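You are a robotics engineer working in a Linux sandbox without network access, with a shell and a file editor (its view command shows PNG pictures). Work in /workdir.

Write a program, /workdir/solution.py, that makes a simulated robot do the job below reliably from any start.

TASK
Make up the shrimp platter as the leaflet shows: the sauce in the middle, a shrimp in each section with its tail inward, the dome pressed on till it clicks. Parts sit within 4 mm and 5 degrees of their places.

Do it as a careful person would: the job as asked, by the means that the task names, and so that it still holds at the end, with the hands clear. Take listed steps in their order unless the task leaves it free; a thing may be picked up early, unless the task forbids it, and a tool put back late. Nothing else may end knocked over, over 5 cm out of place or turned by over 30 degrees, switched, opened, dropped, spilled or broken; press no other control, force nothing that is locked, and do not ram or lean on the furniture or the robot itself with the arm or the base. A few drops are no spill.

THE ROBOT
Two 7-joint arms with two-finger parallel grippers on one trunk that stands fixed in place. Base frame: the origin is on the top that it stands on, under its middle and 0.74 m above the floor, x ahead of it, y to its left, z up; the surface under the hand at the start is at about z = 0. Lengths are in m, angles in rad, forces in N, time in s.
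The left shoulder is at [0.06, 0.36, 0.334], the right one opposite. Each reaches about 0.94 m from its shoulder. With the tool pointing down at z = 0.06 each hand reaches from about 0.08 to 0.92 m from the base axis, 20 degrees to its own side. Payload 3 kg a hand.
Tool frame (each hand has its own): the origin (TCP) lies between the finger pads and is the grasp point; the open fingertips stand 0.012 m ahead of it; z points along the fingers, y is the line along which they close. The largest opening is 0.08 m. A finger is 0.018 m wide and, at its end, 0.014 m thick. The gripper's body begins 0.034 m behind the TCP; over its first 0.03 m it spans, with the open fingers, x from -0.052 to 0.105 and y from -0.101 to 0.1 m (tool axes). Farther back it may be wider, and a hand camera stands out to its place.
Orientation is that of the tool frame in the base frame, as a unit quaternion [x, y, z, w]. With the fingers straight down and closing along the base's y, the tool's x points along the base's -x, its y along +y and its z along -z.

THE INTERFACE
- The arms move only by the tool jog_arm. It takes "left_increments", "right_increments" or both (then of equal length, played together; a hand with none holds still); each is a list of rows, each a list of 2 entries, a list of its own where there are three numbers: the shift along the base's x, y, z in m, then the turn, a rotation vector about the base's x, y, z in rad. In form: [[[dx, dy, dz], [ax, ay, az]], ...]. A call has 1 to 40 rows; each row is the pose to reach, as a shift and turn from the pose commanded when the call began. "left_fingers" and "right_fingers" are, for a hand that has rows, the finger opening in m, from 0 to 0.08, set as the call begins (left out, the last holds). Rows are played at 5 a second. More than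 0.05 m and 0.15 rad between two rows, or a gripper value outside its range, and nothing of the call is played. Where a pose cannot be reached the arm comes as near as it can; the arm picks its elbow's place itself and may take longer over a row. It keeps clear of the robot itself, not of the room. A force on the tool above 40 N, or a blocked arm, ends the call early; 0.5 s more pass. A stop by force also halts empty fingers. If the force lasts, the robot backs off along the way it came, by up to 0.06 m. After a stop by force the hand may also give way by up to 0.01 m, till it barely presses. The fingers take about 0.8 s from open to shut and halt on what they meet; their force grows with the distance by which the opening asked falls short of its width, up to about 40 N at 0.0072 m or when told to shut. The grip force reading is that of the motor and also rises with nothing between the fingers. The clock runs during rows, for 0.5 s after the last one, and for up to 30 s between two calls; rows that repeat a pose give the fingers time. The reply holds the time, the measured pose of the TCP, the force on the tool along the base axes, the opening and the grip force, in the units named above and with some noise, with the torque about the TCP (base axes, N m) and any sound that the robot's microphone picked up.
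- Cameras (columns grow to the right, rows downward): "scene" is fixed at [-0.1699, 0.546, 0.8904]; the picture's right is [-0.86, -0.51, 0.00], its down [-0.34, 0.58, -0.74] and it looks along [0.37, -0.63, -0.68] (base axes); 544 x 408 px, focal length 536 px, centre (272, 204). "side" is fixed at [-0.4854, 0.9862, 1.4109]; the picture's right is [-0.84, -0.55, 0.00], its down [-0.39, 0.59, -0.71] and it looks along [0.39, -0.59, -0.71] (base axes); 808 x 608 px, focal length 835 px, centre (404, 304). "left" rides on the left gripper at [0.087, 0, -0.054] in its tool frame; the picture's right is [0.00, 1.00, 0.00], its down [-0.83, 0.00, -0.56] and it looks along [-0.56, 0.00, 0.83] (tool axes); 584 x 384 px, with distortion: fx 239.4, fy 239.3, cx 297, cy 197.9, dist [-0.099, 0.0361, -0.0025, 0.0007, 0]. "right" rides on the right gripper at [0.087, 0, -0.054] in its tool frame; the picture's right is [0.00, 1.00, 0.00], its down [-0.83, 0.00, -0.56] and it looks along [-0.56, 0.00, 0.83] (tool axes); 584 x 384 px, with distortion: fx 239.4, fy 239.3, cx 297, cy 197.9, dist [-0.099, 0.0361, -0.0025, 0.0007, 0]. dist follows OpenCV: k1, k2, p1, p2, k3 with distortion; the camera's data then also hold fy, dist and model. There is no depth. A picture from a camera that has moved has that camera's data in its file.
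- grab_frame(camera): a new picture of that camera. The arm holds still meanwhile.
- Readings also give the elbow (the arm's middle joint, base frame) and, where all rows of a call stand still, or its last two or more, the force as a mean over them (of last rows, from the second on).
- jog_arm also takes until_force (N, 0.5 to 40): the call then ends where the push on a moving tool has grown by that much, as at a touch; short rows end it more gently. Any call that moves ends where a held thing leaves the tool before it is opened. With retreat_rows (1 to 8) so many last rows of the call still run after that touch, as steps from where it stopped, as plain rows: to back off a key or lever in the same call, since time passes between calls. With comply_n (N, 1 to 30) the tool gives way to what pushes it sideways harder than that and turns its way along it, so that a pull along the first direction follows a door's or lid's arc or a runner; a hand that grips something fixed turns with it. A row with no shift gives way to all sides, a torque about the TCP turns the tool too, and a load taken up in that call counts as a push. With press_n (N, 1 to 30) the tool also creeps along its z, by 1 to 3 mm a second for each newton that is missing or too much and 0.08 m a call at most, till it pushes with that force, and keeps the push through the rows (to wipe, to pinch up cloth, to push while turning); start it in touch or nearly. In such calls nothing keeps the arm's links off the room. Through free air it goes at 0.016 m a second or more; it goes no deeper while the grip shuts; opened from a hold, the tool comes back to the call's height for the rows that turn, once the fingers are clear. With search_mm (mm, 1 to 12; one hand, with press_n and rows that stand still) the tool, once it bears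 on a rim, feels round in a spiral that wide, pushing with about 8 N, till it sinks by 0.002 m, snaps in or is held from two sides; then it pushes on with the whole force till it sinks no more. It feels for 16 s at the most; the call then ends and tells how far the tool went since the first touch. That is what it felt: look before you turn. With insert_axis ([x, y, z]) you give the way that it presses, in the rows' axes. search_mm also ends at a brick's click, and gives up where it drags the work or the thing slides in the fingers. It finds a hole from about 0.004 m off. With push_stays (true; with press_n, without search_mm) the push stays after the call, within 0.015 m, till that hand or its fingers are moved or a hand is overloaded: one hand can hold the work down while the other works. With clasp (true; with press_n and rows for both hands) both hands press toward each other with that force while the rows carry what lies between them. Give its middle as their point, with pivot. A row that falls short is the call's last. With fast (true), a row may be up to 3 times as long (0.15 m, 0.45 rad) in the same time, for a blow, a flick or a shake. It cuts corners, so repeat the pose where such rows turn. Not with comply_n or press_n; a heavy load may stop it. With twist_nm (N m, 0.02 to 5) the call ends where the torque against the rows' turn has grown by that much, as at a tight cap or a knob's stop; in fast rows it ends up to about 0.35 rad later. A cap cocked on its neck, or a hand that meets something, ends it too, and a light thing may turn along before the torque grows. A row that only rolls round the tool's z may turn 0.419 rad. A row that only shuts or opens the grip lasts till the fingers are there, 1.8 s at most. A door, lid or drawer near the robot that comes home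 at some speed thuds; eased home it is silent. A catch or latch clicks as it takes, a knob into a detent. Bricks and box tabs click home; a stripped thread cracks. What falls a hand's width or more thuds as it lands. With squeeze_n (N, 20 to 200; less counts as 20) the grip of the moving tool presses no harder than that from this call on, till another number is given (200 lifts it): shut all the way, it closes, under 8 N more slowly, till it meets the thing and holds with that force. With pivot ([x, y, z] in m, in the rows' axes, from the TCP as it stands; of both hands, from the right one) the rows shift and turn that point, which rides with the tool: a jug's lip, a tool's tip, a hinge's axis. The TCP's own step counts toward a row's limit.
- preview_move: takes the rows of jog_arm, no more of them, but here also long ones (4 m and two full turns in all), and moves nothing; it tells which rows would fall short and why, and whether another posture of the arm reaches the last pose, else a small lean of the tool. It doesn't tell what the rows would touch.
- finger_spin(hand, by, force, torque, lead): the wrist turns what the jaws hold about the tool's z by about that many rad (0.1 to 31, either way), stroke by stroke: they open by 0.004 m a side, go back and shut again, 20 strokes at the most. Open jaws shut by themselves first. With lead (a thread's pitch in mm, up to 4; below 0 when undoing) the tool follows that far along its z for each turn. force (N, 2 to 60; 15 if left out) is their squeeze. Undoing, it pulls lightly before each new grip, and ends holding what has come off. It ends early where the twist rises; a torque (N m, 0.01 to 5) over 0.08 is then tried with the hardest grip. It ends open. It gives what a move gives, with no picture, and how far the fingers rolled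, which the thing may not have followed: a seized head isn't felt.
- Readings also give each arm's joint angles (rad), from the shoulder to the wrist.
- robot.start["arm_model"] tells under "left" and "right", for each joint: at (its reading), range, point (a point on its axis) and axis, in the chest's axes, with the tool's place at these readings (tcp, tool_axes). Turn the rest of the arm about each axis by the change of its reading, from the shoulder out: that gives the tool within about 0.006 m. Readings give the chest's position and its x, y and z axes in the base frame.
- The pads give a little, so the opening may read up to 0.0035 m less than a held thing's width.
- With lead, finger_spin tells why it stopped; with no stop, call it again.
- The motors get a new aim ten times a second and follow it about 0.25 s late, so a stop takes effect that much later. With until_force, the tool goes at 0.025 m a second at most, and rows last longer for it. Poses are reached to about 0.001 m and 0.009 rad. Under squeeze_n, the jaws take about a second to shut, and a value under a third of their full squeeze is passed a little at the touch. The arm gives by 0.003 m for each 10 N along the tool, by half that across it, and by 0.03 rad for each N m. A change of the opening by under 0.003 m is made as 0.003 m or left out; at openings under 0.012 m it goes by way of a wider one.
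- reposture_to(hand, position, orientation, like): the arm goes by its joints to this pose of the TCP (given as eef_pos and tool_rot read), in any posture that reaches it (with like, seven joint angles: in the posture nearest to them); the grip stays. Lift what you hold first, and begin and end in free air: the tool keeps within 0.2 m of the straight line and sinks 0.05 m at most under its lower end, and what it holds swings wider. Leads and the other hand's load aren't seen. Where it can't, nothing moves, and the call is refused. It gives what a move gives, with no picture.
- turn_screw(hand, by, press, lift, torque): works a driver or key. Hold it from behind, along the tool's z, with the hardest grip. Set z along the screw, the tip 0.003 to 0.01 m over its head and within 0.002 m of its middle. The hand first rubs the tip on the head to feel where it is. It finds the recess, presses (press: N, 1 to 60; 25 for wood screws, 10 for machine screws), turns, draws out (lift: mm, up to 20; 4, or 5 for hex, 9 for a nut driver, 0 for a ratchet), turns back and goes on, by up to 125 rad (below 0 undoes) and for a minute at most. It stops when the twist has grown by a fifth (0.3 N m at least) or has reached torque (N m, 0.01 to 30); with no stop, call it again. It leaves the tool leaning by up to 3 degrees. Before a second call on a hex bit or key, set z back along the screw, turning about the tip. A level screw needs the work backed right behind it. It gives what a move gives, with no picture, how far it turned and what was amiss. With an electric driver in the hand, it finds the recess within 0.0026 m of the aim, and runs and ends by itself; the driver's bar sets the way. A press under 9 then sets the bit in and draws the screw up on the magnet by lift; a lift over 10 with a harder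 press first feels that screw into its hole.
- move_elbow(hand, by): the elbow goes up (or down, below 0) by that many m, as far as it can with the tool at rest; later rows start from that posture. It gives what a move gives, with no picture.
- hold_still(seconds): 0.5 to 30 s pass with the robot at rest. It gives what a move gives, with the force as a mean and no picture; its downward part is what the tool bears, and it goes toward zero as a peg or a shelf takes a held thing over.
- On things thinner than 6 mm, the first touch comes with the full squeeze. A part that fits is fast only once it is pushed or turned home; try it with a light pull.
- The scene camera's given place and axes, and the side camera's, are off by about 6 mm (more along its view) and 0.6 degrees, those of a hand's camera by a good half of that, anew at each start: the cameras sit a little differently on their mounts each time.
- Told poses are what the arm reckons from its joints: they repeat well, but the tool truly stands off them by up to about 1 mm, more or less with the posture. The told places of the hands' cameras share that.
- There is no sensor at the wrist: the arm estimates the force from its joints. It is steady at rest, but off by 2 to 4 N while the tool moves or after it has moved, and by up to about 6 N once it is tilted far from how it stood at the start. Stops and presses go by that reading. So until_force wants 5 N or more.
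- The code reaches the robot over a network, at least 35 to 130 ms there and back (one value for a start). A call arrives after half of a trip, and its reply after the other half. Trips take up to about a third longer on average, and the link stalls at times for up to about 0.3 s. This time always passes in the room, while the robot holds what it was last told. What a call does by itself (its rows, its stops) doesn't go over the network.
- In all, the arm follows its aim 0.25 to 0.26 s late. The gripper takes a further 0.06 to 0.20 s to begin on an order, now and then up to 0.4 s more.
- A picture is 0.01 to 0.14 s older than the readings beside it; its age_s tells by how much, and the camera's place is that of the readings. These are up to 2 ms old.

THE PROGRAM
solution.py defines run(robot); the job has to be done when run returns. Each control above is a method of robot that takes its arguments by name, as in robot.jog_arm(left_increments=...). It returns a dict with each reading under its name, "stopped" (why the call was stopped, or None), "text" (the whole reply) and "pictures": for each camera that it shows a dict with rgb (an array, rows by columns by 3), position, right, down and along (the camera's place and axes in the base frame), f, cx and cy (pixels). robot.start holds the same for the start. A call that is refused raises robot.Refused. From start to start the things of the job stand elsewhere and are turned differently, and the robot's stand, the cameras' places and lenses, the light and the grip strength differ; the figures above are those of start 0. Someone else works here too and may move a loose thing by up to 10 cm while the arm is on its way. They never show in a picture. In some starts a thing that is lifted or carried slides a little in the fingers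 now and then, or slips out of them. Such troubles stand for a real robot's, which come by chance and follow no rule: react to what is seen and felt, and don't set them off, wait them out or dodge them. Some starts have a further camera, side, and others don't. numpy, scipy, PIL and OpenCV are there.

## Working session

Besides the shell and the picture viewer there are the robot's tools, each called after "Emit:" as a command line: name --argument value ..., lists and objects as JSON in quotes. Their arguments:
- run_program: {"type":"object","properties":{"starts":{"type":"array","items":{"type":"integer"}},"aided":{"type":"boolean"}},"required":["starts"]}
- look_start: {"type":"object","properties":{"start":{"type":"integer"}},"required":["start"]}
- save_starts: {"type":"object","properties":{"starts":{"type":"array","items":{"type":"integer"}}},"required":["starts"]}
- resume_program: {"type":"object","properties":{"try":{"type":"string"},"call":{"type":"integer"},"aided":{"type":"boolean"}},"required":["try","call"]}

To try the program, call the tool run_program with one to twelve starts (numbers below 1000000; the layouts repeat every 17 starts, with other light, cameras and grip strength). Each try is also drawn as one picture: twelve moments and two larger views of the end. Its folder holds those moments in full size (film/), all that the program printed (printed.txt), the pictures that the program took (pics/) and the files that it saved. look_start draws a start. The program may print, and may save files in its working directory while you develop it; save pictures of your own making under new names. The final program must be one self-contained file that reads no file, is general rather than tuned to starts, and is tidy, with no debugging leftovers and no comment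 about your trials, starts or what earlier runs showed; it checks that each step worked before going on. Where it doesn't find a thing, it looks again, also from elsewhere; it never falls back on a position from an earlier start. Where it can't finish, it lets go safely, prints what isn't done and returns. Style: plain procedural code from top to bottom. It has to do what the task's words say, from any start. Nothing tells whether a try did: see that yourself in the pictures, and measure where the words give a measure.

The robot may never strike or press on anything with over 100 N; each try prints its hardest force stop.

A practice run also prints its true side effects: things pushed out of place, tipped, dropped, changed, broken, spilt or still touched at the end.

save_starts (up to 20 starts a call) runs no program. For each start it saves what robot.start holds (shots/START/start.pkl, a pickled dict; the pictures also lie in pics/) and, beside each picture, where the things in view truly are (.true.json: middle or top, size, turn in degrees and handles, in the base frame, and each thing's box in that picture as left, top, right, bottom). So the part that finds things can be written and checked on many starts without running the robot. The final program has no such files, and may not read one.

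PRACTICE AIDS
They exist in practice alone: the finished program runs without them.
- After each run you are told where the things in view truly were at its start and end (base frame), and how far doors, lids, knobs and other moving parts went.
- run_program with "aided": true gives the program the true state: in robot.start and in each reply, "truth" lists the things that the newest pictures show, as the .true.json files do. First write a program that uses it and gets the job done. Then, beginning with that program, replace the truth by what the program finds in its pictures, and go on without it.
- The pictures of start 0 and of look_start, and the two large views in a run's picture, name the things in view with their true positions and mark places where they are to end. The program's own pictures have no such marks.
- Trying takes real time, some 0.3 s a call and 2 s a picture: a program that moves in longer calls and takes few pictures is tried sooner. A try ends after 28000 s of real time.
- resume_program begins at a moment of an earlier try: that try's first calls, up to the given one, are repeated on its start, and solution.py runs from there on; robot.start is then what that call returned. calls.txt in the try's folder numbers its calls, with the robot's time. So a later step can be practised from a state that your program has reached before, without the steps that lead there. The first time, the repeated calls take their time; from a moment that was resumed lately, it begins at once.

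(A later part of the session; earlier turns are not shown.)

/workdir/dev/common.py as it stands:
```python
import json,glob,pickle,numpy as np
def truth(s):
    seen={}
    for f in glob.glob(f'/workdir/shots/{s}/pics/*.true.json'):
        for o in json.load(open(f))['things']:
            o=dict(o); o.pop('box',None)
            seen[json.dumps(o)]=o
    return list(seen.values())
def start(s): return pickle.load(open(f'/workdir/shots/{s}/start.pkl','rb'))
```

View /workdir/dev/m1.png

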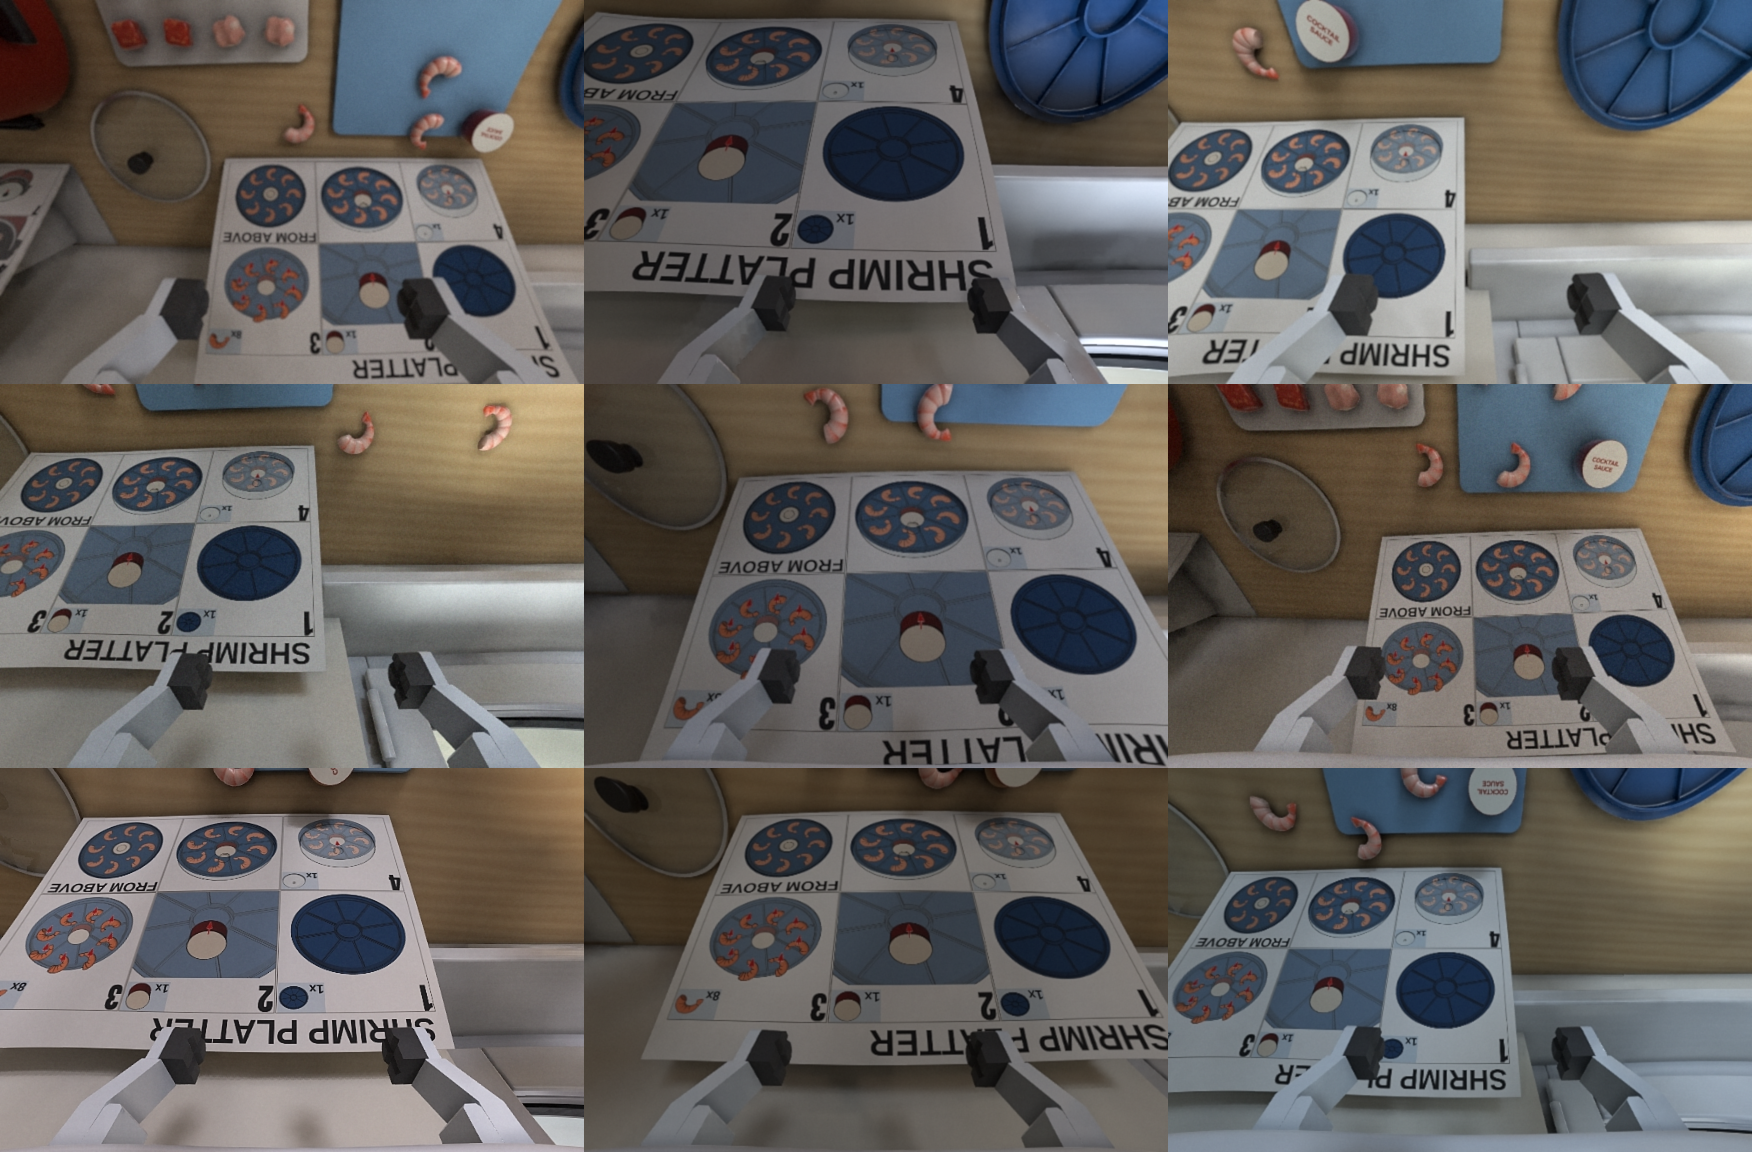

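View /workdir/runs/002_start5/pics/000_scene.png

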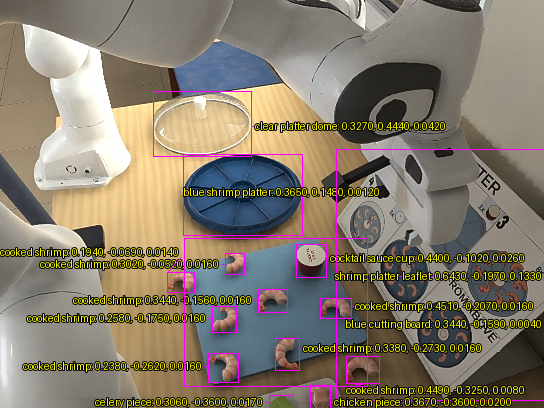

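View /workdir/runs/002_start5/pics/000_side.png

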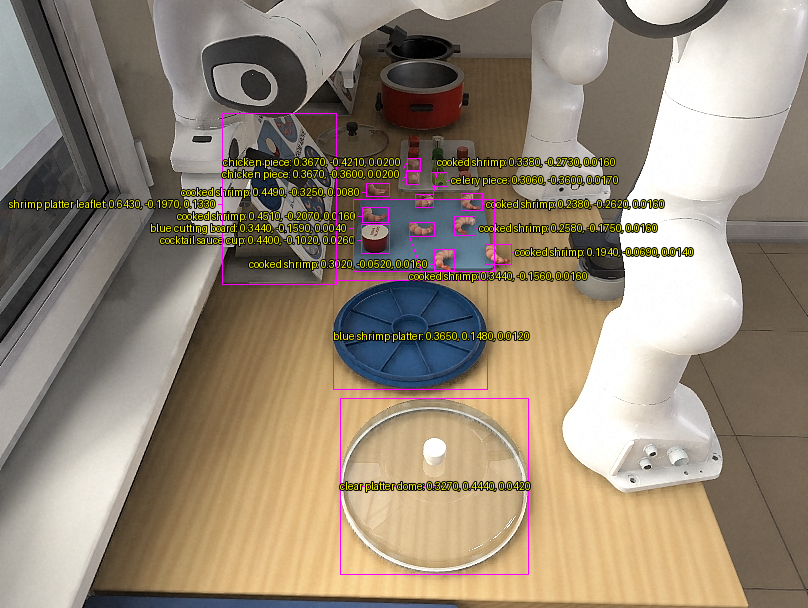

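```bash
cd /workdir; cat > dev/lib0.py <<'E'
import numpy as np, pickle
from scipy.spatial.transform import Rotation as Rot
S = {}
CAM_P = np.array([0.087, 0, -0.054])
def down(yaw=0.0, pitch=0.0):
    return Rot.from_euler('z', yaw) * Rot.from_euler('y', -pitch) * Rot.from_quat([0, 1, 0, 0])
def pose(h):
    r = S['last']
    return np.array(r[h + '_eef_pos']), Rot.from_quat(r[h + '_tool_rot'])
def move(robot, h, p, R, step=0.04, turn=0.14, fingers=None, **kw):
    p0, R0 = S.get('cmd' + h) or pose(h)
    d = np.array(p) - p0; w = (R * R0.inv()).as_rotvec()
    n = max(1, int(np.ceil(max(np.linalg.norm(d) / step, np.linalg.norm(w) / turn))))
    rows = [[(d * k / n).tolist(), (w * k / n).tolist()] for k in range(1, n + 1)]
    a = {h + '_increments': rows}
    if fingers is not None: a[h + '_fingers'] = fingers
    r = robot.jog_arm(**a, **kw)
    S['last'] = r
    S['cmd' + h] = (np.array(p, float), R) if not r['stopped'] else None
    q, Q = pose(h)
    print('move', h, np.round(p, 4), 'err', np.round((q - p) * 1000, 1), np.round((Q * R.inv()).as_rotvec(degrees=True), 2), 'stop', r['stopped'], 't', r['time'], 'F', r[h + '_force'], 'gap', r[h + '_finger_gap'], r[h+'_gripper_force'], list(r.get('pictures') or []))
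    return r
def shot(robot, cam, name):
    r = robot.grab_frame(camera=cam)
    pickle.dump(r, open(name + '.pkl', 'wb'))
    return r
def cam_at(c, yaw, pitch):
    R = down(yaw, pitch)
    return np.array(c) - R.apply(CAM_P), R
E
cat dev/lib0.py > solution.py; cat >> solution.py <<'E'
def run(robot):
    S['last'] = robot.start
    T = robot.start['truth']
    T = T['things'] if isinstance(T, dict) else T
    g = lambda n: [o for o in T if n in o['name']]
    L = np.array(g('leaflet')[0]['centre']); P = np.array(g('blue shrimp')[0]['centre']); D = np.array(g('dome')[0]['centre'])
    r = move(robot, 'right', *cam_at([0.36, L[1], 0.27], 0, 0.42), fingers=0.08)
    print(r['text'])
    r = shot(robot, 'right', 'leaf0')
    print(r['text'])
    move(robot, 'right', *cam_at([0.45, L[1] - 0.135, 0.17], 0, 0.25))
    shot(robot, 'right', 'leaf1')
    move(robot, 'right', *cam_at([0.475, L[1] - 0.135, 0.125], 0, 0.15))
    shot(robot, 'right', 'leaf2')
    move(robot, 'right', *cam_at([0.47, L[1] - 0.135, 0.24], 0, 0.3))
    shot(robot, 'right', 'leaf3')
    move(robot, 'right', *cam_at([0.47, L[1] + 0.07, 0.15], 0, 0.25))
    shot(robot, 'right', 'leaf4')
    move(robot, 'right', *cam_at([0.28, -0.16, 0.2], 0, 0))
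    shot(robot, 'right', 'shr0')
    move(robot, 'right', *cam_at([0.29, -0.156, 0.12], 0, 0))
    shot(robot, 'right', 'shr1')
    move(robot, 'right', *cam_at([0.344, -0.156, 0.15], 0, -0.5))
    shot(robot, 'right', 'shr2')
    move(robot, 'right', *cam_at([0.3, -0.3, 0.3], 0, 0))
    move(robot, 'left', *cam_at([P[0], P[1], 0.24], 0, -0.55))
    shot(robot, 'left', 'pl0')
    move(robot, 'left', *cam_at([P[0] - 0.15, P[1], 0.13], 0, 0.1))
    shot(robot, 'left', 'pl1')
    move(robot, 'left', *cam_at([P[0] - 0.2, P[1], 0.2], 0, 0.1))
    shot(robot, 'left', 'pl2')
    move(robot, 'left', *cam_at([D[0] - 0.1, D[1], 0.3], 0, 0.0))
    shot(robot, 'left', 'd0')
    move(robot, 'left', *cam_at([D[0] - 0.087, D[1], 0.19], 0, 0.0))
    shot(robot, 'left', 'd1')
E
```

```text
(no output)
```

Emit:
run_program --starts '[5]' --aided true

```text
start 5: the program ran to its end; ended at 25 s after 27 calls; force stops 0; side effects: none; picture: runs/003_start5/film.png
truly, at the start (base frame, m): blue shrimp platter middle [0.365, 0.148, 0.012], turned -93.0 degrees; cocktail sauce cup middle [0.44, -0.102, 0.026], turned 82.0 degrees; cooked shrimp middle [0.449, -0.325, 0.008], turned 2.0 degrees; cooked shrimp middle [0.258, -0.175, 0.016], turned -113.0 degrees; cooked shrimp middle [0.238, -0.262, 0.016], turned -65.0 degrees; cooked shrimp middle [0.302, -0.052, 0.016], turned -96.0 degrees; cooked shrimp middle [0.344, -0.156, 0.016], turned 11.0 degrees; cooked shrimp middle [0.338, -0.273, 0.016], turned 83.0 degrees; cooked shrimp middle [0.194, -0.069, 0.014], turned -31.0 degrees; cooked shrimp middle [0.451, -0.207, 0.016], turned -18.0 degrees; clear platter dome middle [0.327, 0.444, 0.042], turned -85.0 degrees; shrimp platter leaflet middle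 [0.643, -0.197, 0.133], turned -88.0 degrees; chicken piece middle [0.367, -0.36, 0.02], turned -97.0 degrees; chicken piece middle [0.367, -0.421, 0.02], turned -70.0 degrees; celery piece middle [0.306, -0.36, 0.017], turned -75.0 degrees; blue cutting board middle [0.344, -0.159, 0.004], turned -89.0 degrees
truly, at the end (base frame, m): blue shrimp platter middle [0.365, 0.148, 0.012], turned -93.0 degrees; cocktail sauce cup middle [0.44, -0.102, 0.026], turned 82.0 degrees; cooked shrimp middle [0.449, -0.325, 0.008], turned 2.0 degrees; cooked shrimp middle [0.258, -0.175, 0.016], turned -113.0 degrees; cooked shrimp middle [0.238, -0.262, 0.016], turned -65.0 degrees; cooked shrimp middle [0.302, -0.052, 0.016], turned -96.0 degrees; cooked shrimp middle [0.344, -0.156, 0.016], turned 11.0 degrees; cooked shrimp middle [0.338, -0.273, 0.016], turned 83.0 degrees; cooked shrimp middle [0.194, -0.069, 0.014], turned -31.0 degrees; cooked shrimp middle [0.451, -0.207, 0.016], turned -18.0 degrees; clear platter dome middle [0.327, 0.444, 0.042], turned -85.0 degrees; chicken piece middle [0.367, -0.36, 0.02], turned -97.0 degrees; celery piece middle [0.306, -0.36, 0.017], turned -75.0 degrees; chicken piece middle [0.367, -0.421, 0.02], turned -70.0 degrees; celery piece middle [0.306, -0.421, 0.017], turned -94.0 degrees; sausage piece middle [0.245, -0.36, 0.02], turned -106.0 degrees
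   0.05 0.  ] stop None t 1.4 F [0.6, 0.5, 0.0] gap 0.0799 0.0 []
time: 1.4
left_eef_pos: [0.5972, 0.2383, 0.3038]
left_tool_rot: [0.0, 1.0, 0.0, 0.0]
left_force: [0.2, -0.1, 0.0]
left_torque: [0.01, 0.03, -0.01]
left_finger_gap: 0.0799
left_gripper_force: 0.0
left_joint angles: [0.143, 0.037, 0.08, 2.098, -0.003, 1.005, 0.227]
left_elbow: [0.1519, 0.34, 0.6472]
right_eef_pos: [0.4613, -0.1975, 0.2566]
right_tool_rot: [0.0, 0.978, 0.0, 0.208]
right_force: [0.6, 0.5, 0.0]
right_torque: [0.03, 0.22, 0.03]
right_finger_gap: 0.0799
right_gripper_force: 0.0
right_joint angles: [0.079, -0.38, 0.346, 2.81, -0.14, 0.311, 0.55]
right_elbow: [0.013, -0.336, 0.656]
right joints allow a turn about the tool's z of: [2.443, -4.887]
chest position: [0.0001, 0.0, 0.334]
chest axes: [[1.0, 0.0, 0.0], [0.0, 1.0, 0.0], [0.0, 0.0, 1.0]]
taken
move right [ 0.5477 -0.332   0.1392] err [-0.6  0.   0.3] [ 0.13 -0.04 -0.1 ] stop None t 3.9 F [0.3, 0.8, -0.4] gap 0.0799 0.1 []
move right [ 0.5691 -0.332   0.0846] err [0.2 0.1 0.5] [-0.11  0.22 -0.12] stop None t 5.0 F [-0.4, 1.1, 0.7] gap 0.0799 0.1 []
move right [ 0.5691 -0.332   0.2141] err [ 0.7 -0.3 -0.7] [ 0.23 -0.19  0.03] stop None t 7.3 F [0.4, 1.2, -0.9] gap 0.0799 0.0 []
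move right [ 0.5677 -0.127   0.1192] err [ 0.1 -0.8 -0. ] [-0.11 -0.04 -0.01] stop None t 9.3 F [1.1, -1.0, 0.0] gap 0.0799 0.2 []
move right [ 0.367 -0.16   0.146] err [-0.1 -0.9  0.1] [ 0.23 -0.11  0.  ] stop None t 11.4 F [0.6, 0.0, 0.7] gap 0.0799 0.0 []
move right [ 0.377 -0.156  0.066] err [ 0.2 -1.  -0.6] [0.11 0.11 0.11] stop None t 12.9 F [-0.6, 0.6, 0.1] gap 0.0799 0.0 []
move right [ 0.3945 -0.156   0.0609] err [ 0.  -0.6 -0. ] [0.14 0.06 0.08] stop None t 14.6 F [-0.6, -0.2, 0.9] gap 0.0799 0.1 []
move right [ 0.387 -0.3    0.246] err [ 0.  -0.9 -0.2] [0.34 0.23 0.23] stop None t 16.5 F [1.2, 1.1, -0.5] gap 0.0799 0.0 []
move left [0.4109 0.148  0.1485] err [-0.5 -0.4  0.7] [0.17 0.06 0.19] stop None t 18.5 F [0.5, 1.3, 0.3] gap 0.0799 0.1 []
move left [0.307 0.148 0.085] err [-0.3 -0.2  0.7] [ 0.21 -0.23  0.35] stop None t 20.5 F [1.3, 1.3, 1.5] gap 0.0799 0.1 []
move left [0.257 0.148 0.155] err [-0.8 -0.3 -0.5] [ 0.1  -0.12  0.23] stop None t 22.6 F [0.2, 0.9, 0.5] gap 0.0799 0.0 []
move left [0.314 0.444 0.246] err [ -56.4 -292.8  -90. ] [ 0.11 -5.73  0.34] stop None t 23.5 F [-0.2, 0.3, 0.2] gap 0.0799 0.0 []
move left [0.327 0.444 0.136] err [ -69.4 -292.8   18.2] [ 0.11 -5.73  0.34] stop None t 24.4 F [-0.5, 0.9, 0.7] gap 0.0799 0.1 []
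```

```bash
cd /workdir/runs/003_start5; ls -R . | head -80; cat calls.txt; head -30 printed.txt; python3 -c "
import pickle,glob
for f in glob.glob('**/d0.pkl',recursive=True)+glob.glob('/workdir/d0.pkl'):
    r=pickle.load(open(f,'rb')); print(f, r.keys()); print(r['text'])
"; ls /workdir
```

```text
.:
calls.txt
d0.pkl
d1.pkl
film
film.png
leaf0.pkl
leaf1.pkl
leaf2.pkl
leaf3.pkl
leaf4.pkl
pics
pl0.pkl
pl1.pkl
pl2.pkl
printed.txt
shr0.pkl
shr1.pkl
shr2.pkl
solution.py

./film:
00_0s.png
01_0s.png
02_5s.png
03_5s.png
04_11s.png
05_11s.png
06_17s.png
07_17s.png
08_23s.png
09_23s.png
10_25s.png
11_25s.png

./pics:
000_left.json
000_left.png
000_right.json
000_right.png
000_scene.json
000_scene.png
000_side.json
000_side.png
002_right.json
002_right.png
004_right.json
004_right.png
007_right.json
007_right.png
009_right.json
009_right.png
011_right.json
011_right.png
014_right.json
014_right.png
016_right.json
016_right.png
018_right.json
018_right.png
022_left.json
022_left.png
024_left.json
024_left.png
027_left.json
027_left.png
029_left.json
029_left.png
031_left.json
031_left.png
1 1.4 s jog_arm
2 1.5 s grab_frame
3 3.9 s jog_arm
4 4.0 s grab_frame
5 5.0 s jog_arm
6 5.2 s grab_frame
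7 7.3 s jog_arm
8 7.5 s grab_frame
9 9.3 s jog_arm
10 9.4 s grab_frame
11 11.4 s jog_arm
12 11.6 s grab_frame
13 12.9 s jog_arm
14 13.0 s grab_frame
15 14.6 s jog_arm
16 14.7 s grab_frame
17 16.5 s jog_arm
18 18.5 s jog_arm
19 18.6 s grab_frame
20 20.5 s jog_arm
21 20.6 s grab_frame
22 22.6 s jog_arm
23 22.7 s grab_frame
24 23.5 s jog_arm
25 23.6 s grab_frame
26 24.4 s jog_arm
27 24.5 s grab_frame
move right [ 0.4615 -0.197   0.2562] err [-0.2 -0.5  0.4] [0.   0.05 0.  ] stop None t 1.4 F [0.6, 0.5, 0.0] gap 0.0799 0.0 []
time: 1.4
left_eef_pos: [0.5972, 0.2383, 0.3038]
left_tool_rot: [0.0, 1.0, 0.0, 0.0]
left_force: [0.2, -0.1, 0.0]
left_torque: [0.01, 0.03, -0.01]
left_finger_gap: 0.0799
left_gripper_force: 0.0
left_joint angles: [0.143, 0.037, 0.08, 2.098, -0.003, 1.005, 0.227]
left_elbow: [0.1519, 0.34, 0.6472]
right_eef_pos: [0.4613, -0.1975, 0.2566]
right_tool_rot: [0.0, 0.978, 0.0, 0.208]
right_force: [0.6, 0.5, 0.0]
right_torque: [0.03, 0.22, 0.03]
right_finger_gap: 0.0799
right_gripper_force: 0.0
right_joint angles: [0.079, -0.38, 0.346, 2.81, -0.14, 0.311, 0.55]
right_elbow: [0.013, -0.336, 0.656]
right joints allow a turn about the tool's z of: [2.443, -4.887]
chest position: [0.0001, 0.0, 0.334]
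chest axes: [[1.0, 0.0, 0.0], [0.0, 1.0, 0.0], [0.0, 0.0, 1.0]]
taken
move right [ 0.5477 -0.332   0.1392] err [-0.6  0.   0.3] [ 0.13 -0.04 -0.1 ] stop None t 3.9 F [0.3, 0.8, -0.4] gap 0.0799 0.1 []
move right [ 0.5691 -0.332   0.0846] err [0.2 0.1 0.5] [-0.11  0.22 -0.12] stop None t 5.0 F [-0.4, 1.1, 0.7] gap 0.0799 0.1 []
move right [ 0.5691 -0.332   0.2141] err [ 0.7 -0.3 -0.7] [ 0.23 -0.19  0.03] stop None t 7.3 F [0.4, 1.2, -0.9] gap 0.0799 0.0 []
move right [ 0.5677 -0.127   0.1192] err [ 0.1 -0.8 -0. ] [-0.11 -0.04 -0.01] stop None t 9.3 F [1.1, -1.0, 0.0] gap 0.0799 0.2 []
move right [ 0.367 -0.16   0.146] err [-0.1 -0.9  0.1] [ 0.23 -0.11  0.  ] stop None t 11.4 F [0.6, 0.0, 0.7] gap 0.0799 0.0 []
move right [ 0.377 -0.156  0.066] err [ 0.2 -1.  -0.6] [0.11 0.11 0.11] stop None t 12.9 F [-0.6, 0.6, 0.1] gap 0.0799 0.0 []
move right [ 0.3945 -0.156   0.0609] err [ 0.  -0.6 -0. ] [0.14 0.06 0.08] stop None t 14.6 F [-0.6, -0.2, 0.9] gap 0.0799 0.1 []
move right [ 0.387 -0.3    0.246] err [ 0.  -0.9 -0.2] [0.34 0.23 0.23] stop None t 16.5 F [1.2, 1.1, -0.5] gap 0.0799 0.0 []
d0.pkl dict_keys(['stopped', 'text', 'taken', 'truth', 'pictures'])
taken
dev
pics
runs
shots
solution.py
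start0
```

View /workdir/runs/003_start5/film.png

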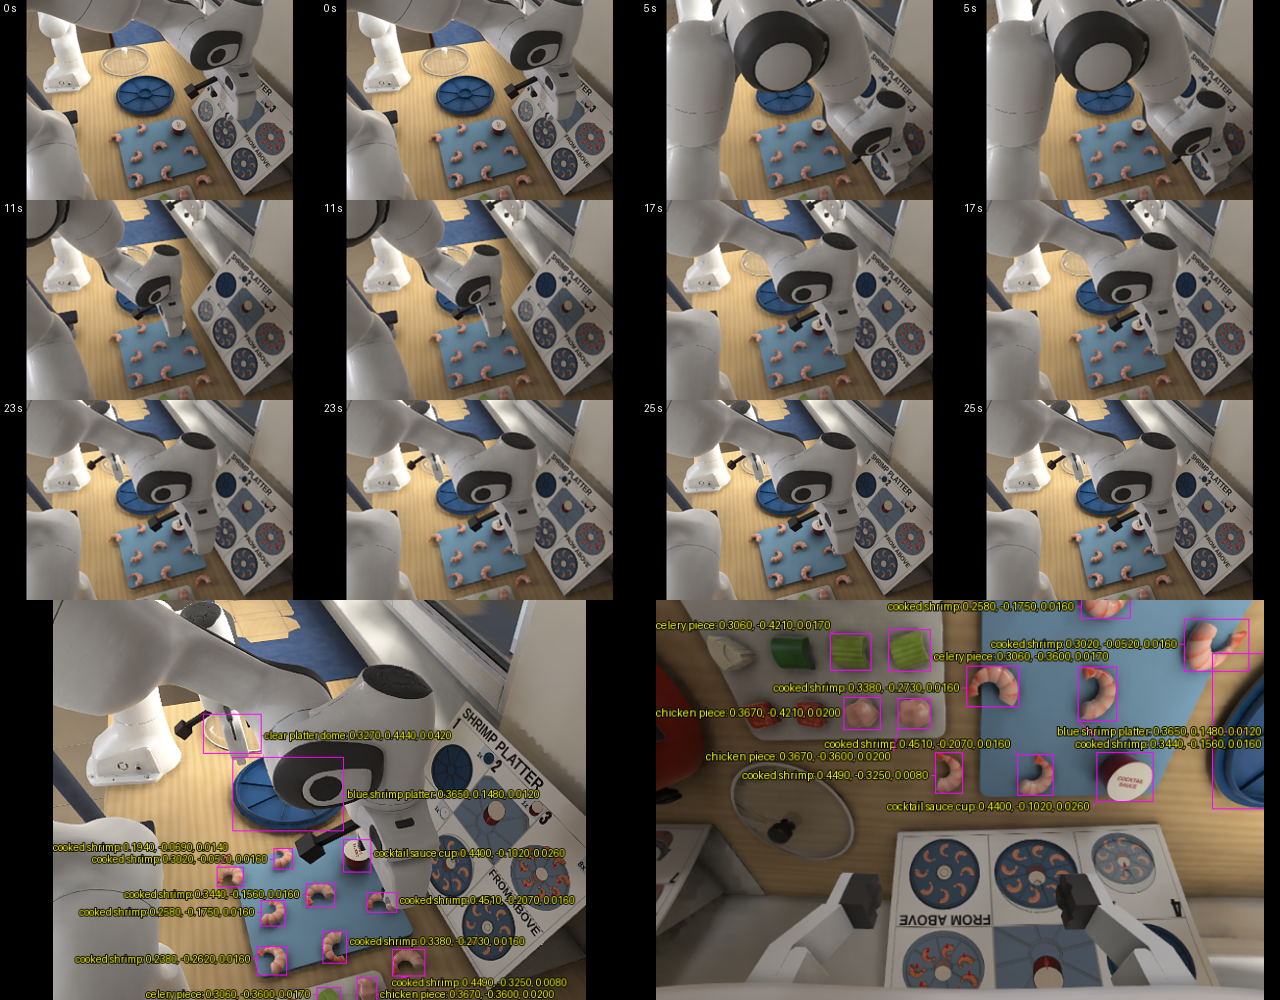

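```bash
cd /workdir/runs/003_start5; python3 - <<'E'
from PIL import Image
import glob
fs=sorted(glob.glob('pics/0[0-9][0-9]_[lr]*.png'))[2:]
print(fs)
W=Image.new('RGB',(584*3,384*4))
for k,f in enumerate(fs[:12]): W.paste(Image.open(f),(584*(k%3),384*(k//3)))
W.save('/workdir/dev/m1.png')
E
```

```text
['pics/002_right.png', 'pics/004_right.png', 'pics/007_right.png', 'pics/009_right.png', 'pics/011_right.png', 'pics/014_right.png', 'pics/016_right.png', 'pics/018_right.png', 'pics/022_left.png', 'pics/024_left.png', 'pics/027_left.png', 'pics/029_left.png', 'pics/031_left.png']
```

View /workdir/dev/m1.png

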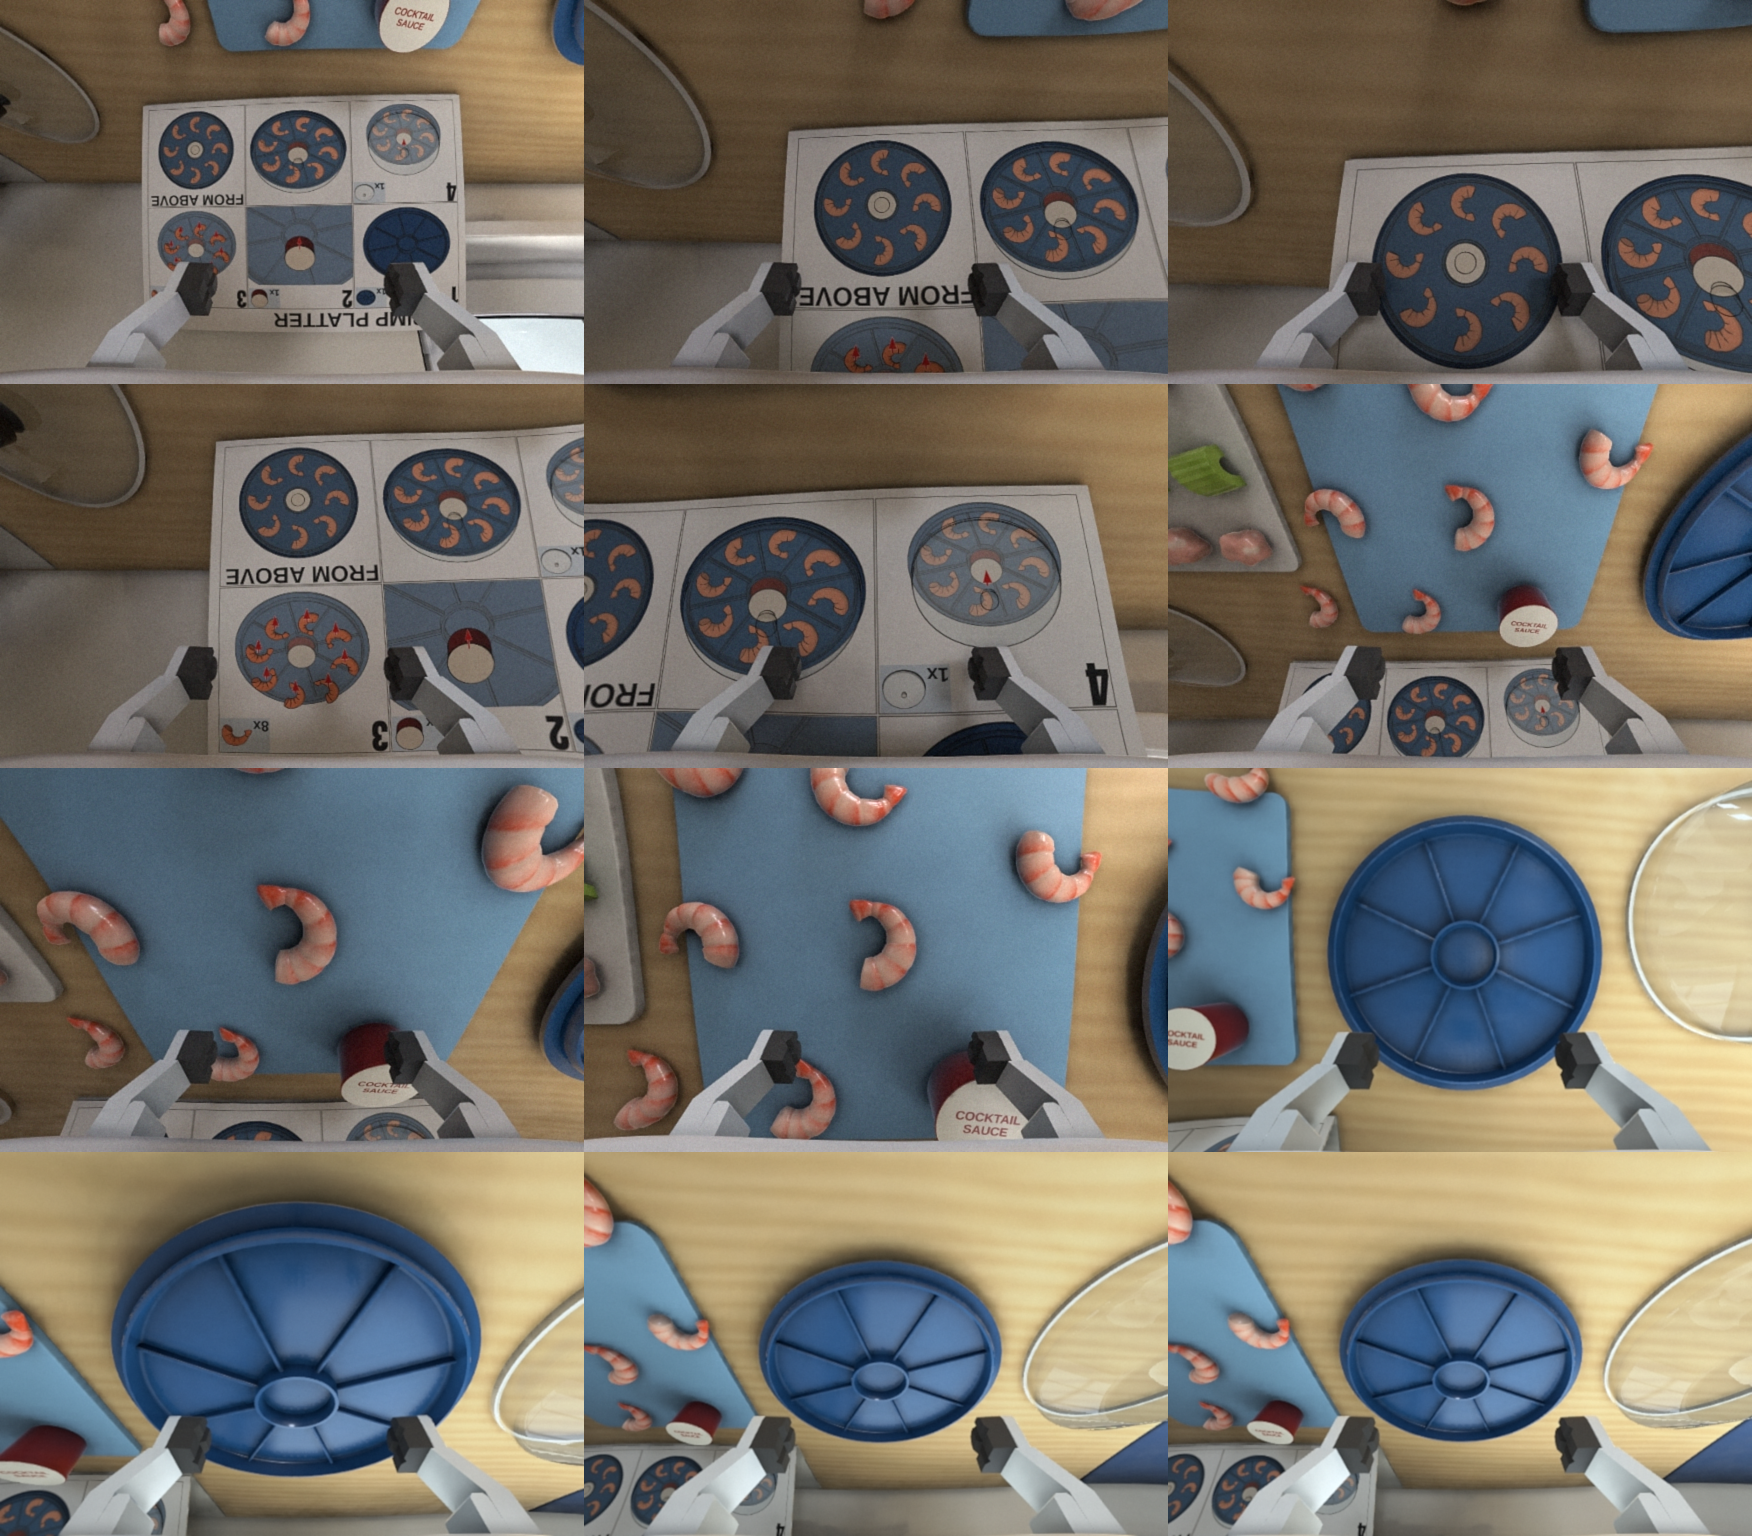

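```bash
cd /workdir/dev; cat >> common.py <<'E'
import cv2
def project(pic, P):
    d = np.asarray(P,float) - pic['position']
    z = d @ pic['along']; x = d @ pic['right'] / z; y = d @ pic['down'] / z
    if 'dist' in pic:
        k1,k2,p1,p2,k3 = pic['dist']; r2 = x*x+y*y; g = 1+r2*(k1+r2*(k2+r2*k3))
        x, y = x*g+2*p1*x*y+p2*(r2+2*x*x), y*g+p1*(r2+2*y*y)+2*p2*x*y
    return np.stack([pic['cx']+pic['f']*x, pic['cy']+pic.get('fy',pic['f'])*y],-1)
def sample(pic, P, img=None, off=-0.5):
    uv = project(pic,P).astype(np.float32)+off
    return cv2.remap(pic['rgb'] if img is None else img, uv[...,0], uv[...,1], cv2.INTER_CUBIC)
def loadpic(run,name):
    r=pickle.load(open(f'/workdir/runs/{run}/{name}.pkl','rb')); return list(r['pictures'].values())[0]
def save(name,img): cv2.imwrite('/workdir/dev/'+name, np.ascontiguousarray(img[...,::-1]) if img.ndim==3 else img)
E
cat > leaf.py <<'E'
from common import *
from scipy.optimize import minimize
pics=[loadpic('003_start5',n) for n in ('leaf1','leaf2','leaf3','leaf0')]
def grid(p,half=0.062,n=200):
    x0,yaw,tilt,u0,v0=p
    u=np.array([np.sin(yaw),-np.cos(yaw),0]); f=np.array([np.cos(yaw),np.sin(yaw),0])
    v=f*np.sin(tilt)+np.array([0,0,np.cos(tilt)])
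    o=np.array([x0,-0.197,0])+u*u0+v*v0
    a=np.linspace(-half,half,n)
    return o+a[None,:,None]*u-a[:,None,None]*v
def g(p,i,**k):
    im=sample(pics[i],grid(p,**k)).astype(float); return im
def cost(q):
    p=[q[0],q[1],q[2],0.135,0.06]
    ims=[g(p,i,half=0.04,n=120) for i in range(3)]
    f=[(m[...,0]-m[...,2]) for m in ims]; f=[(m-m.mean())/m.std() for m in f]
    return -(f[0]*f[1]).mean()-(f[0]*f[2]).mean()-(f[1]*f[2]).mean()
best=None
for x0 in np.arange(0.53,0.57,0.004):
  for t in np.arange(0.3,0.9,0.08):
    c=cost([x0,0.035,t])
    if best is None or c<best[0]: best=(c,[x0,0.035,t])
r=minimize(cost,best[1],method='Nelder-Mead',options=dict(xatol=1e-5,fatol=1e-6));print(best,r.x,r.fun,np.degrees(r.x[1:]))
p=[*r.x,0.135,0.06]
save('m1.png',np.hstack([np.clip(g(p,i,n=800)*1.8,0,255).astype(np.uint8) for i in (0,1)]))
E
python3 leaf.py
```

```text
(np.float64(-2.8695706902198803), [np.float64(0.55), 0.035, np.float64(0.54)]) [0.5519283  0.03772142 0.52625355] -2.8895569603305167 [ 2.1612783  30.15210732]
```

View /workdir/dev/m1.png

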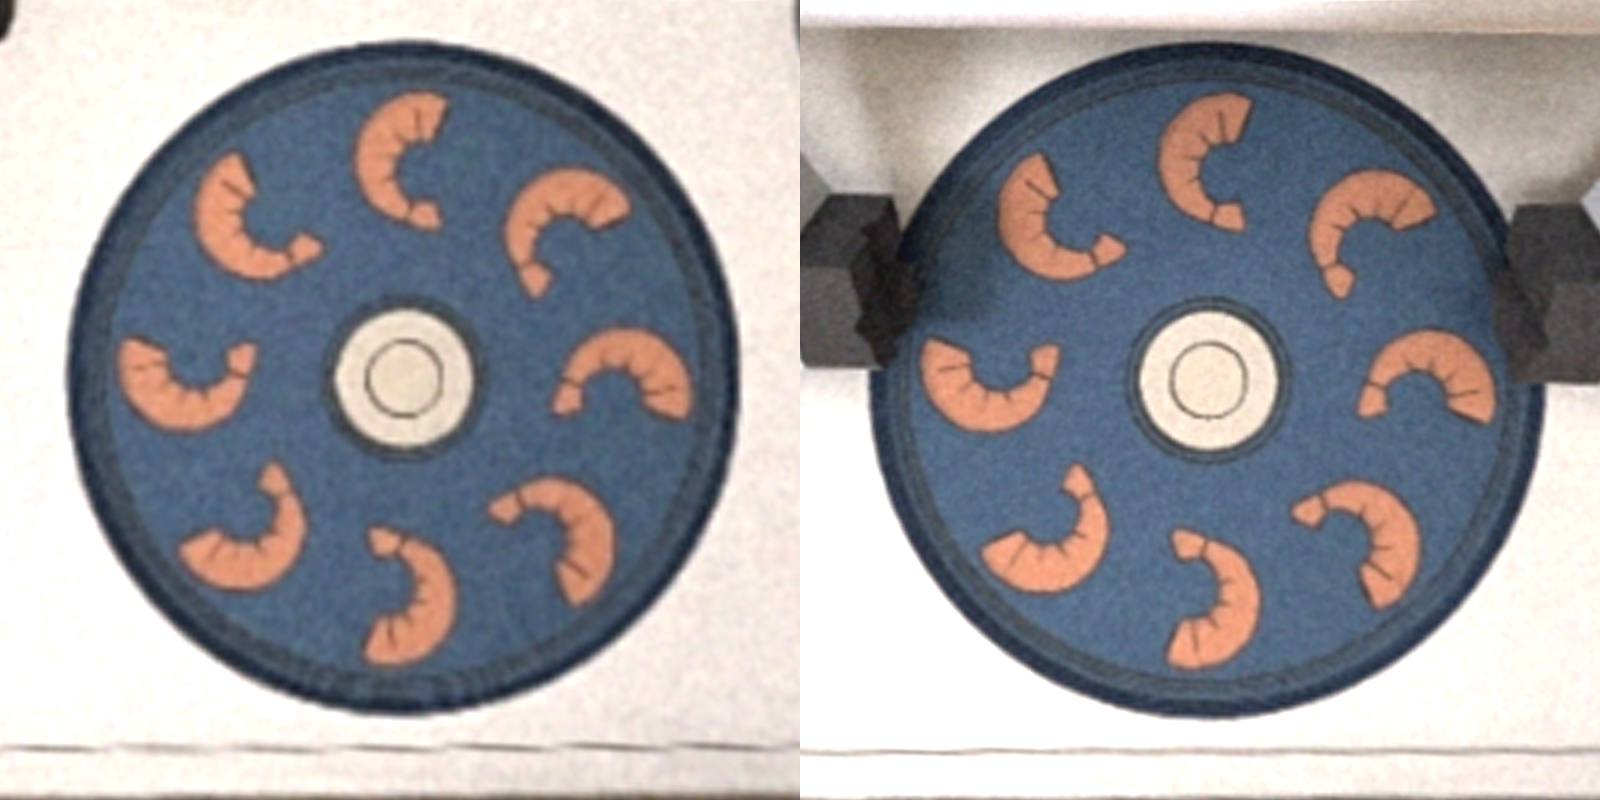

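```bash
cd /workdir; cat dev/lib0.py > solution.py; cat >> solution.py <<'E'
import time
def prev(robot, h, poses):
    p0, R0 = pose(h)
    rows = [[(np.array(p) - p0).tolist(), (R * R0.inv()).as_rotvec().tolist()] for p, R in poses]
    t = time.time()
    try:
        r = robot.preview_move(**{h + '_increments': rows})
    except robot.Refused as e:
        print('REFUSED', e); return
    print('PREVIEW', h, [np.round(p, 3).tolist() for p, R in poses], round(time.time() - t, 2))
    print({k: v for k, v in r.items() if k not in ('truth',)})
def run(robot):
    S['last'] = robot.start
    print([a for a in dir(robot)])
    prev(robot, 'right', [([0.3, -0.1, 0.2], down()), ([0.3, -0.1, 0.02], down())])
    for yaw in (0, 1.57, 3.1, -1.57):
        prev(robot, 'right', [([0.3, -0.1, 0.15], down(yaw/2)), ([0.15, -0.16, 0.12], down(yaw)), ([0.034, -0.186, 0.1], down(yaw)), ([0.034, -0.186, 0.014], down(yaw))])
        prev(robot, 'left', [([0.3, 0, 0.2], down(yaw/2)), ([0.15, -0.16, 0.12], down(yaw)), ([0.034, -0.186, 0.1], down(yaw)), ([0.034, -0.186, 0.014], down(yaw))])
        prev(robot, 'right', [([0.3, -0.1, 0.15], down(yaw/2)), ([0.15, -0.1, 0.12], down(yaw)), ([0.052, -0.107, 0.1], down(yaw)), ([0.052, -0.107, 0.014], down(yaw))])
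        prev(robot, 'right', [([0.3, -0.1, 0.15], down(yaw/2)), ([0.15, -0.03, 0.12], down(yaw)), ([0.101, -0.021, 0.1], down(yaw)), ([0.101, -0.021, 0.014], down(yaw))])
    prev(robot, 'left', [([0.284, 0.488, 0.2], down()), ([0.284, 0.488, 0.07], down())])
    r = move(robot, 'left', [0.284, 0.488, 0.2], down())
    print(r)
    r = move(robot, 'right', [0.3, -0.1, 0.15], down())
    r = move(robot, 'right', [0.15, -0.16, 0.12], down())
    print(r['text'])
    r = move(robot, 'right', [0.034, -0.186, 0.1], down())
    print(r['text'])
    shot(robot, 'side', 's0')
E
```

```text
(no output)
```

Emit:
run_program --starts '[3]' --aided true

```text
start 3: the program ran to its end; ended at 9 s after 23 calls; force stops 0; side effects: none; picture: runs/004_start3/film.png
truly, at the start (base frame, m): blue shrimp platter middle [0.269, 0.2, 0.012], turned 88.0 degrees; cocktail sauce cup middle [0.203, -0.083, 0.026], turned 27.0 degrees; cooked shrimp middle [0.405, -0.343, 0.008], turned -166.0 degrees; cooked shrimp middle [0.371, 0.011, 0.008], turned -162.0 degrees; cooked shrimp middle [0.242, 0.005, 0.008], turned 152.0 degrees; cooked shrimp middle [0.469, 0.2, 0.008], turned 16.0 degrees; cooked shrimp middle [0.4, -0.185, 0.016], turned 107.0 degrees; cooked shrimp middle [0.034, -0.186, 0.008], turned 167.0 degrees; cooked shrimp middle [0.485, 0.009, 0.008], turned -43.0 degrees; cooked shrimp middle [0.3, -0.225, 0.016], turned -31.0 degrees; clear platter dome middle [0.354, 0.514, 0.042], turned 7.0 degrees; shrimp platter leaflet middle [0.592, -0.265, 0.133], turned -90.0 degrees; blue cutting board middle [0.308, -0.16, 0.004], turned -90.0 degrees
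truly, at the end (base frame, m): blue shrimp platter middle [0.269, 0.2, 0.012], turned 88.0 degrees; cocktail sauce cup middle [0.203, -0.083, 0.026], turned 27.0 degrees; cooked shrimp middle [0.405, -0.343, 0.008], turned -166.0 degrees; cooked shrimp middle [0.371, 0.011, 0.008], turned -162.0 degrees; cooked shrimp middle [0.242, 0.005, 0.008], turned 152.0 degrees; cooked shrimp middle [0.469, 0.2, 0.008], turned 16.0 degrees; cooked shrimp middle [0.4, -0.185, 0.016], turned 107.0 degrees; cooked shrimp middle [0.034, -0.186, 0.008], turned 167.0 degrees; cooked shrimp middle [0.485, 0.009, 0.008], turned -43.0 degrees; cooked shrimp middle [0.3, -0.225, 0.016], turned -31.0 degrees; clear platter dome middle [0.354, 0.514, 0.042], turned 7.0 degrees; blue cutting board middle [0.308, -0.16, 0.004], turned -90.0 degrees; sausage piece middle [0.195, -0.36, 0.02], turned -106.0 degrees; celery piece middle [0.256, -0.36, 0.017], turned -75.0 degrees; chicken piece middle [0.317, -0.36, 0.02], turned -97.0 degrees; sausage piece middle [0.195, -0.421, 0.02], turned -91.0 degrees
[0.592, -0.265, 0.133], 'size': [0.42, 0.193, 0.265], 'yaw': -90.0, 'tilt': 0, 'foot_top_z': [0.0, 0.265]}, {'name': 'blue cutting board', 'centre': [0.308, -0.16, 0.004], 'size': [0.255, 0.28, 0.008], 'yaw': -90.0, 'tilt': 0, 'foot_top_z': [0.0, 0.008]}], 'pictures': {}}
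move right [ 0.3  -0.1   0.15] err [-0.5 -0.3 -0.6] [ 0.    0.   -0.11] stop None t 5.8 F [2.3, -0.4, 0.2] gap 0.0801 0.1 []
move right [ 0.15 -0.16  0.12] err [49.2 19.8  9.4] [ 0.11  0.   -0.11] stop None t 8.5 F [1.6, 0.2, -0.5] gap 0.0801 0.0 []
time: 8.5
left_eef_pos: [0.284, 0.4883, 0.2]
left_tool_rot: [-0.001, 1.0, 0.0, 0.0]
left_force: [1.4, 0.6, -0.7]
left_torque: [0.13, 0.13, 0.08]
left_finger_gap: 0.0801
left_gripper_force: 0.1
left_joint angles: [0.309, -1.223, -1.075, 3.032, -1.042, 1.278, 0.209]
left_elbow: [-0.188, 0.5162, 0.4791]
right_eef_pos: [0.1992, -0.1402, 0.1294]
right_tool_rot: [0.001, 1.0, 0.001, 0.0]
right_force: [1.6, 0.2, -0.5]
right_torque: [-0.02, 0.1, 0.12]
right_finger_gap: 0.0801
right_gripper_force: 0.0
right_joint angles: [0.024, -1.459, 1.529, 3.033, 1.518, 1.466, 0.136]
right_elbow: [-0.2559, -0.2847, 0.3721]
right hand out of reach, approached as far as the arm can: row 4 (row 4: joint 4 at its end (1 is at the shoulder); short by 0.021 m and 0.0 rad)
right joints allow a turn about the tool's z of: [1.92, -3.665]
chest position: [-0.0, -0.0002, 0.3341]
chest axes: [[1.0, 0.0, 0.0], [0.0, 1.0, 0.0], [0.0, 0.0, 1.0]]
move right [ 0.034 -0.186  0.1  ] err [162.9  46.   28.9] [-0.23  0.34  0.  ] stop None t 9.4 F [1.0, -0.2, -0.4] gap 0.0801 0.0 []
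time: 9.4
left_eef_pos: [0.284, 0.4883, 0.2]
left_tool_rot: [-0.001, 1.0, 0.0, 0.0]
left_force: [2.3, 1.1, -0.1]
left_torque: [0.14, 0.24, 0.07]
left_finger_gap: 0.0801
left_gripper_force: 0.0
left_joint angles: [0.311, -1.223, -1.075, 3.032, -1.042, 1.278, 0.209]
left_elbow: [-0.188, 0.5162, 0.4791]
right_eef_pos: [0.1969, -0.14, 0.1289]
right_tool_rot: [0.0, 1.0, -0.002, -0.003]
right_force: [1.0, -0.2, -0.4]
right_torque: [0.04, -0.02, 0.18]
right_finger_gap: 0.0801
right_gripper_force: 0.0
right_joint angles: [0.026, -1.602, 1.567, 3.03, 1.569, 1.609, 0.138]
right_elbow: [-0.2582, -0.2858, 0.3239]
right hand out of reach, approached as far as the arm can: row 1 (row 1: joint 4 at its end (1 is at the shoulder); short by 0.028 m and 0.0 rad)
right joints allow a turn about the tool's z of: [1.92, -3.665]
chest position: [-0.0, -0.0002, 0.3341]
chest axes: [[1.0, 0.0, 0.0], [0.0, 1.0, 0.0], [0.0, 0.0, 1.0]]
```

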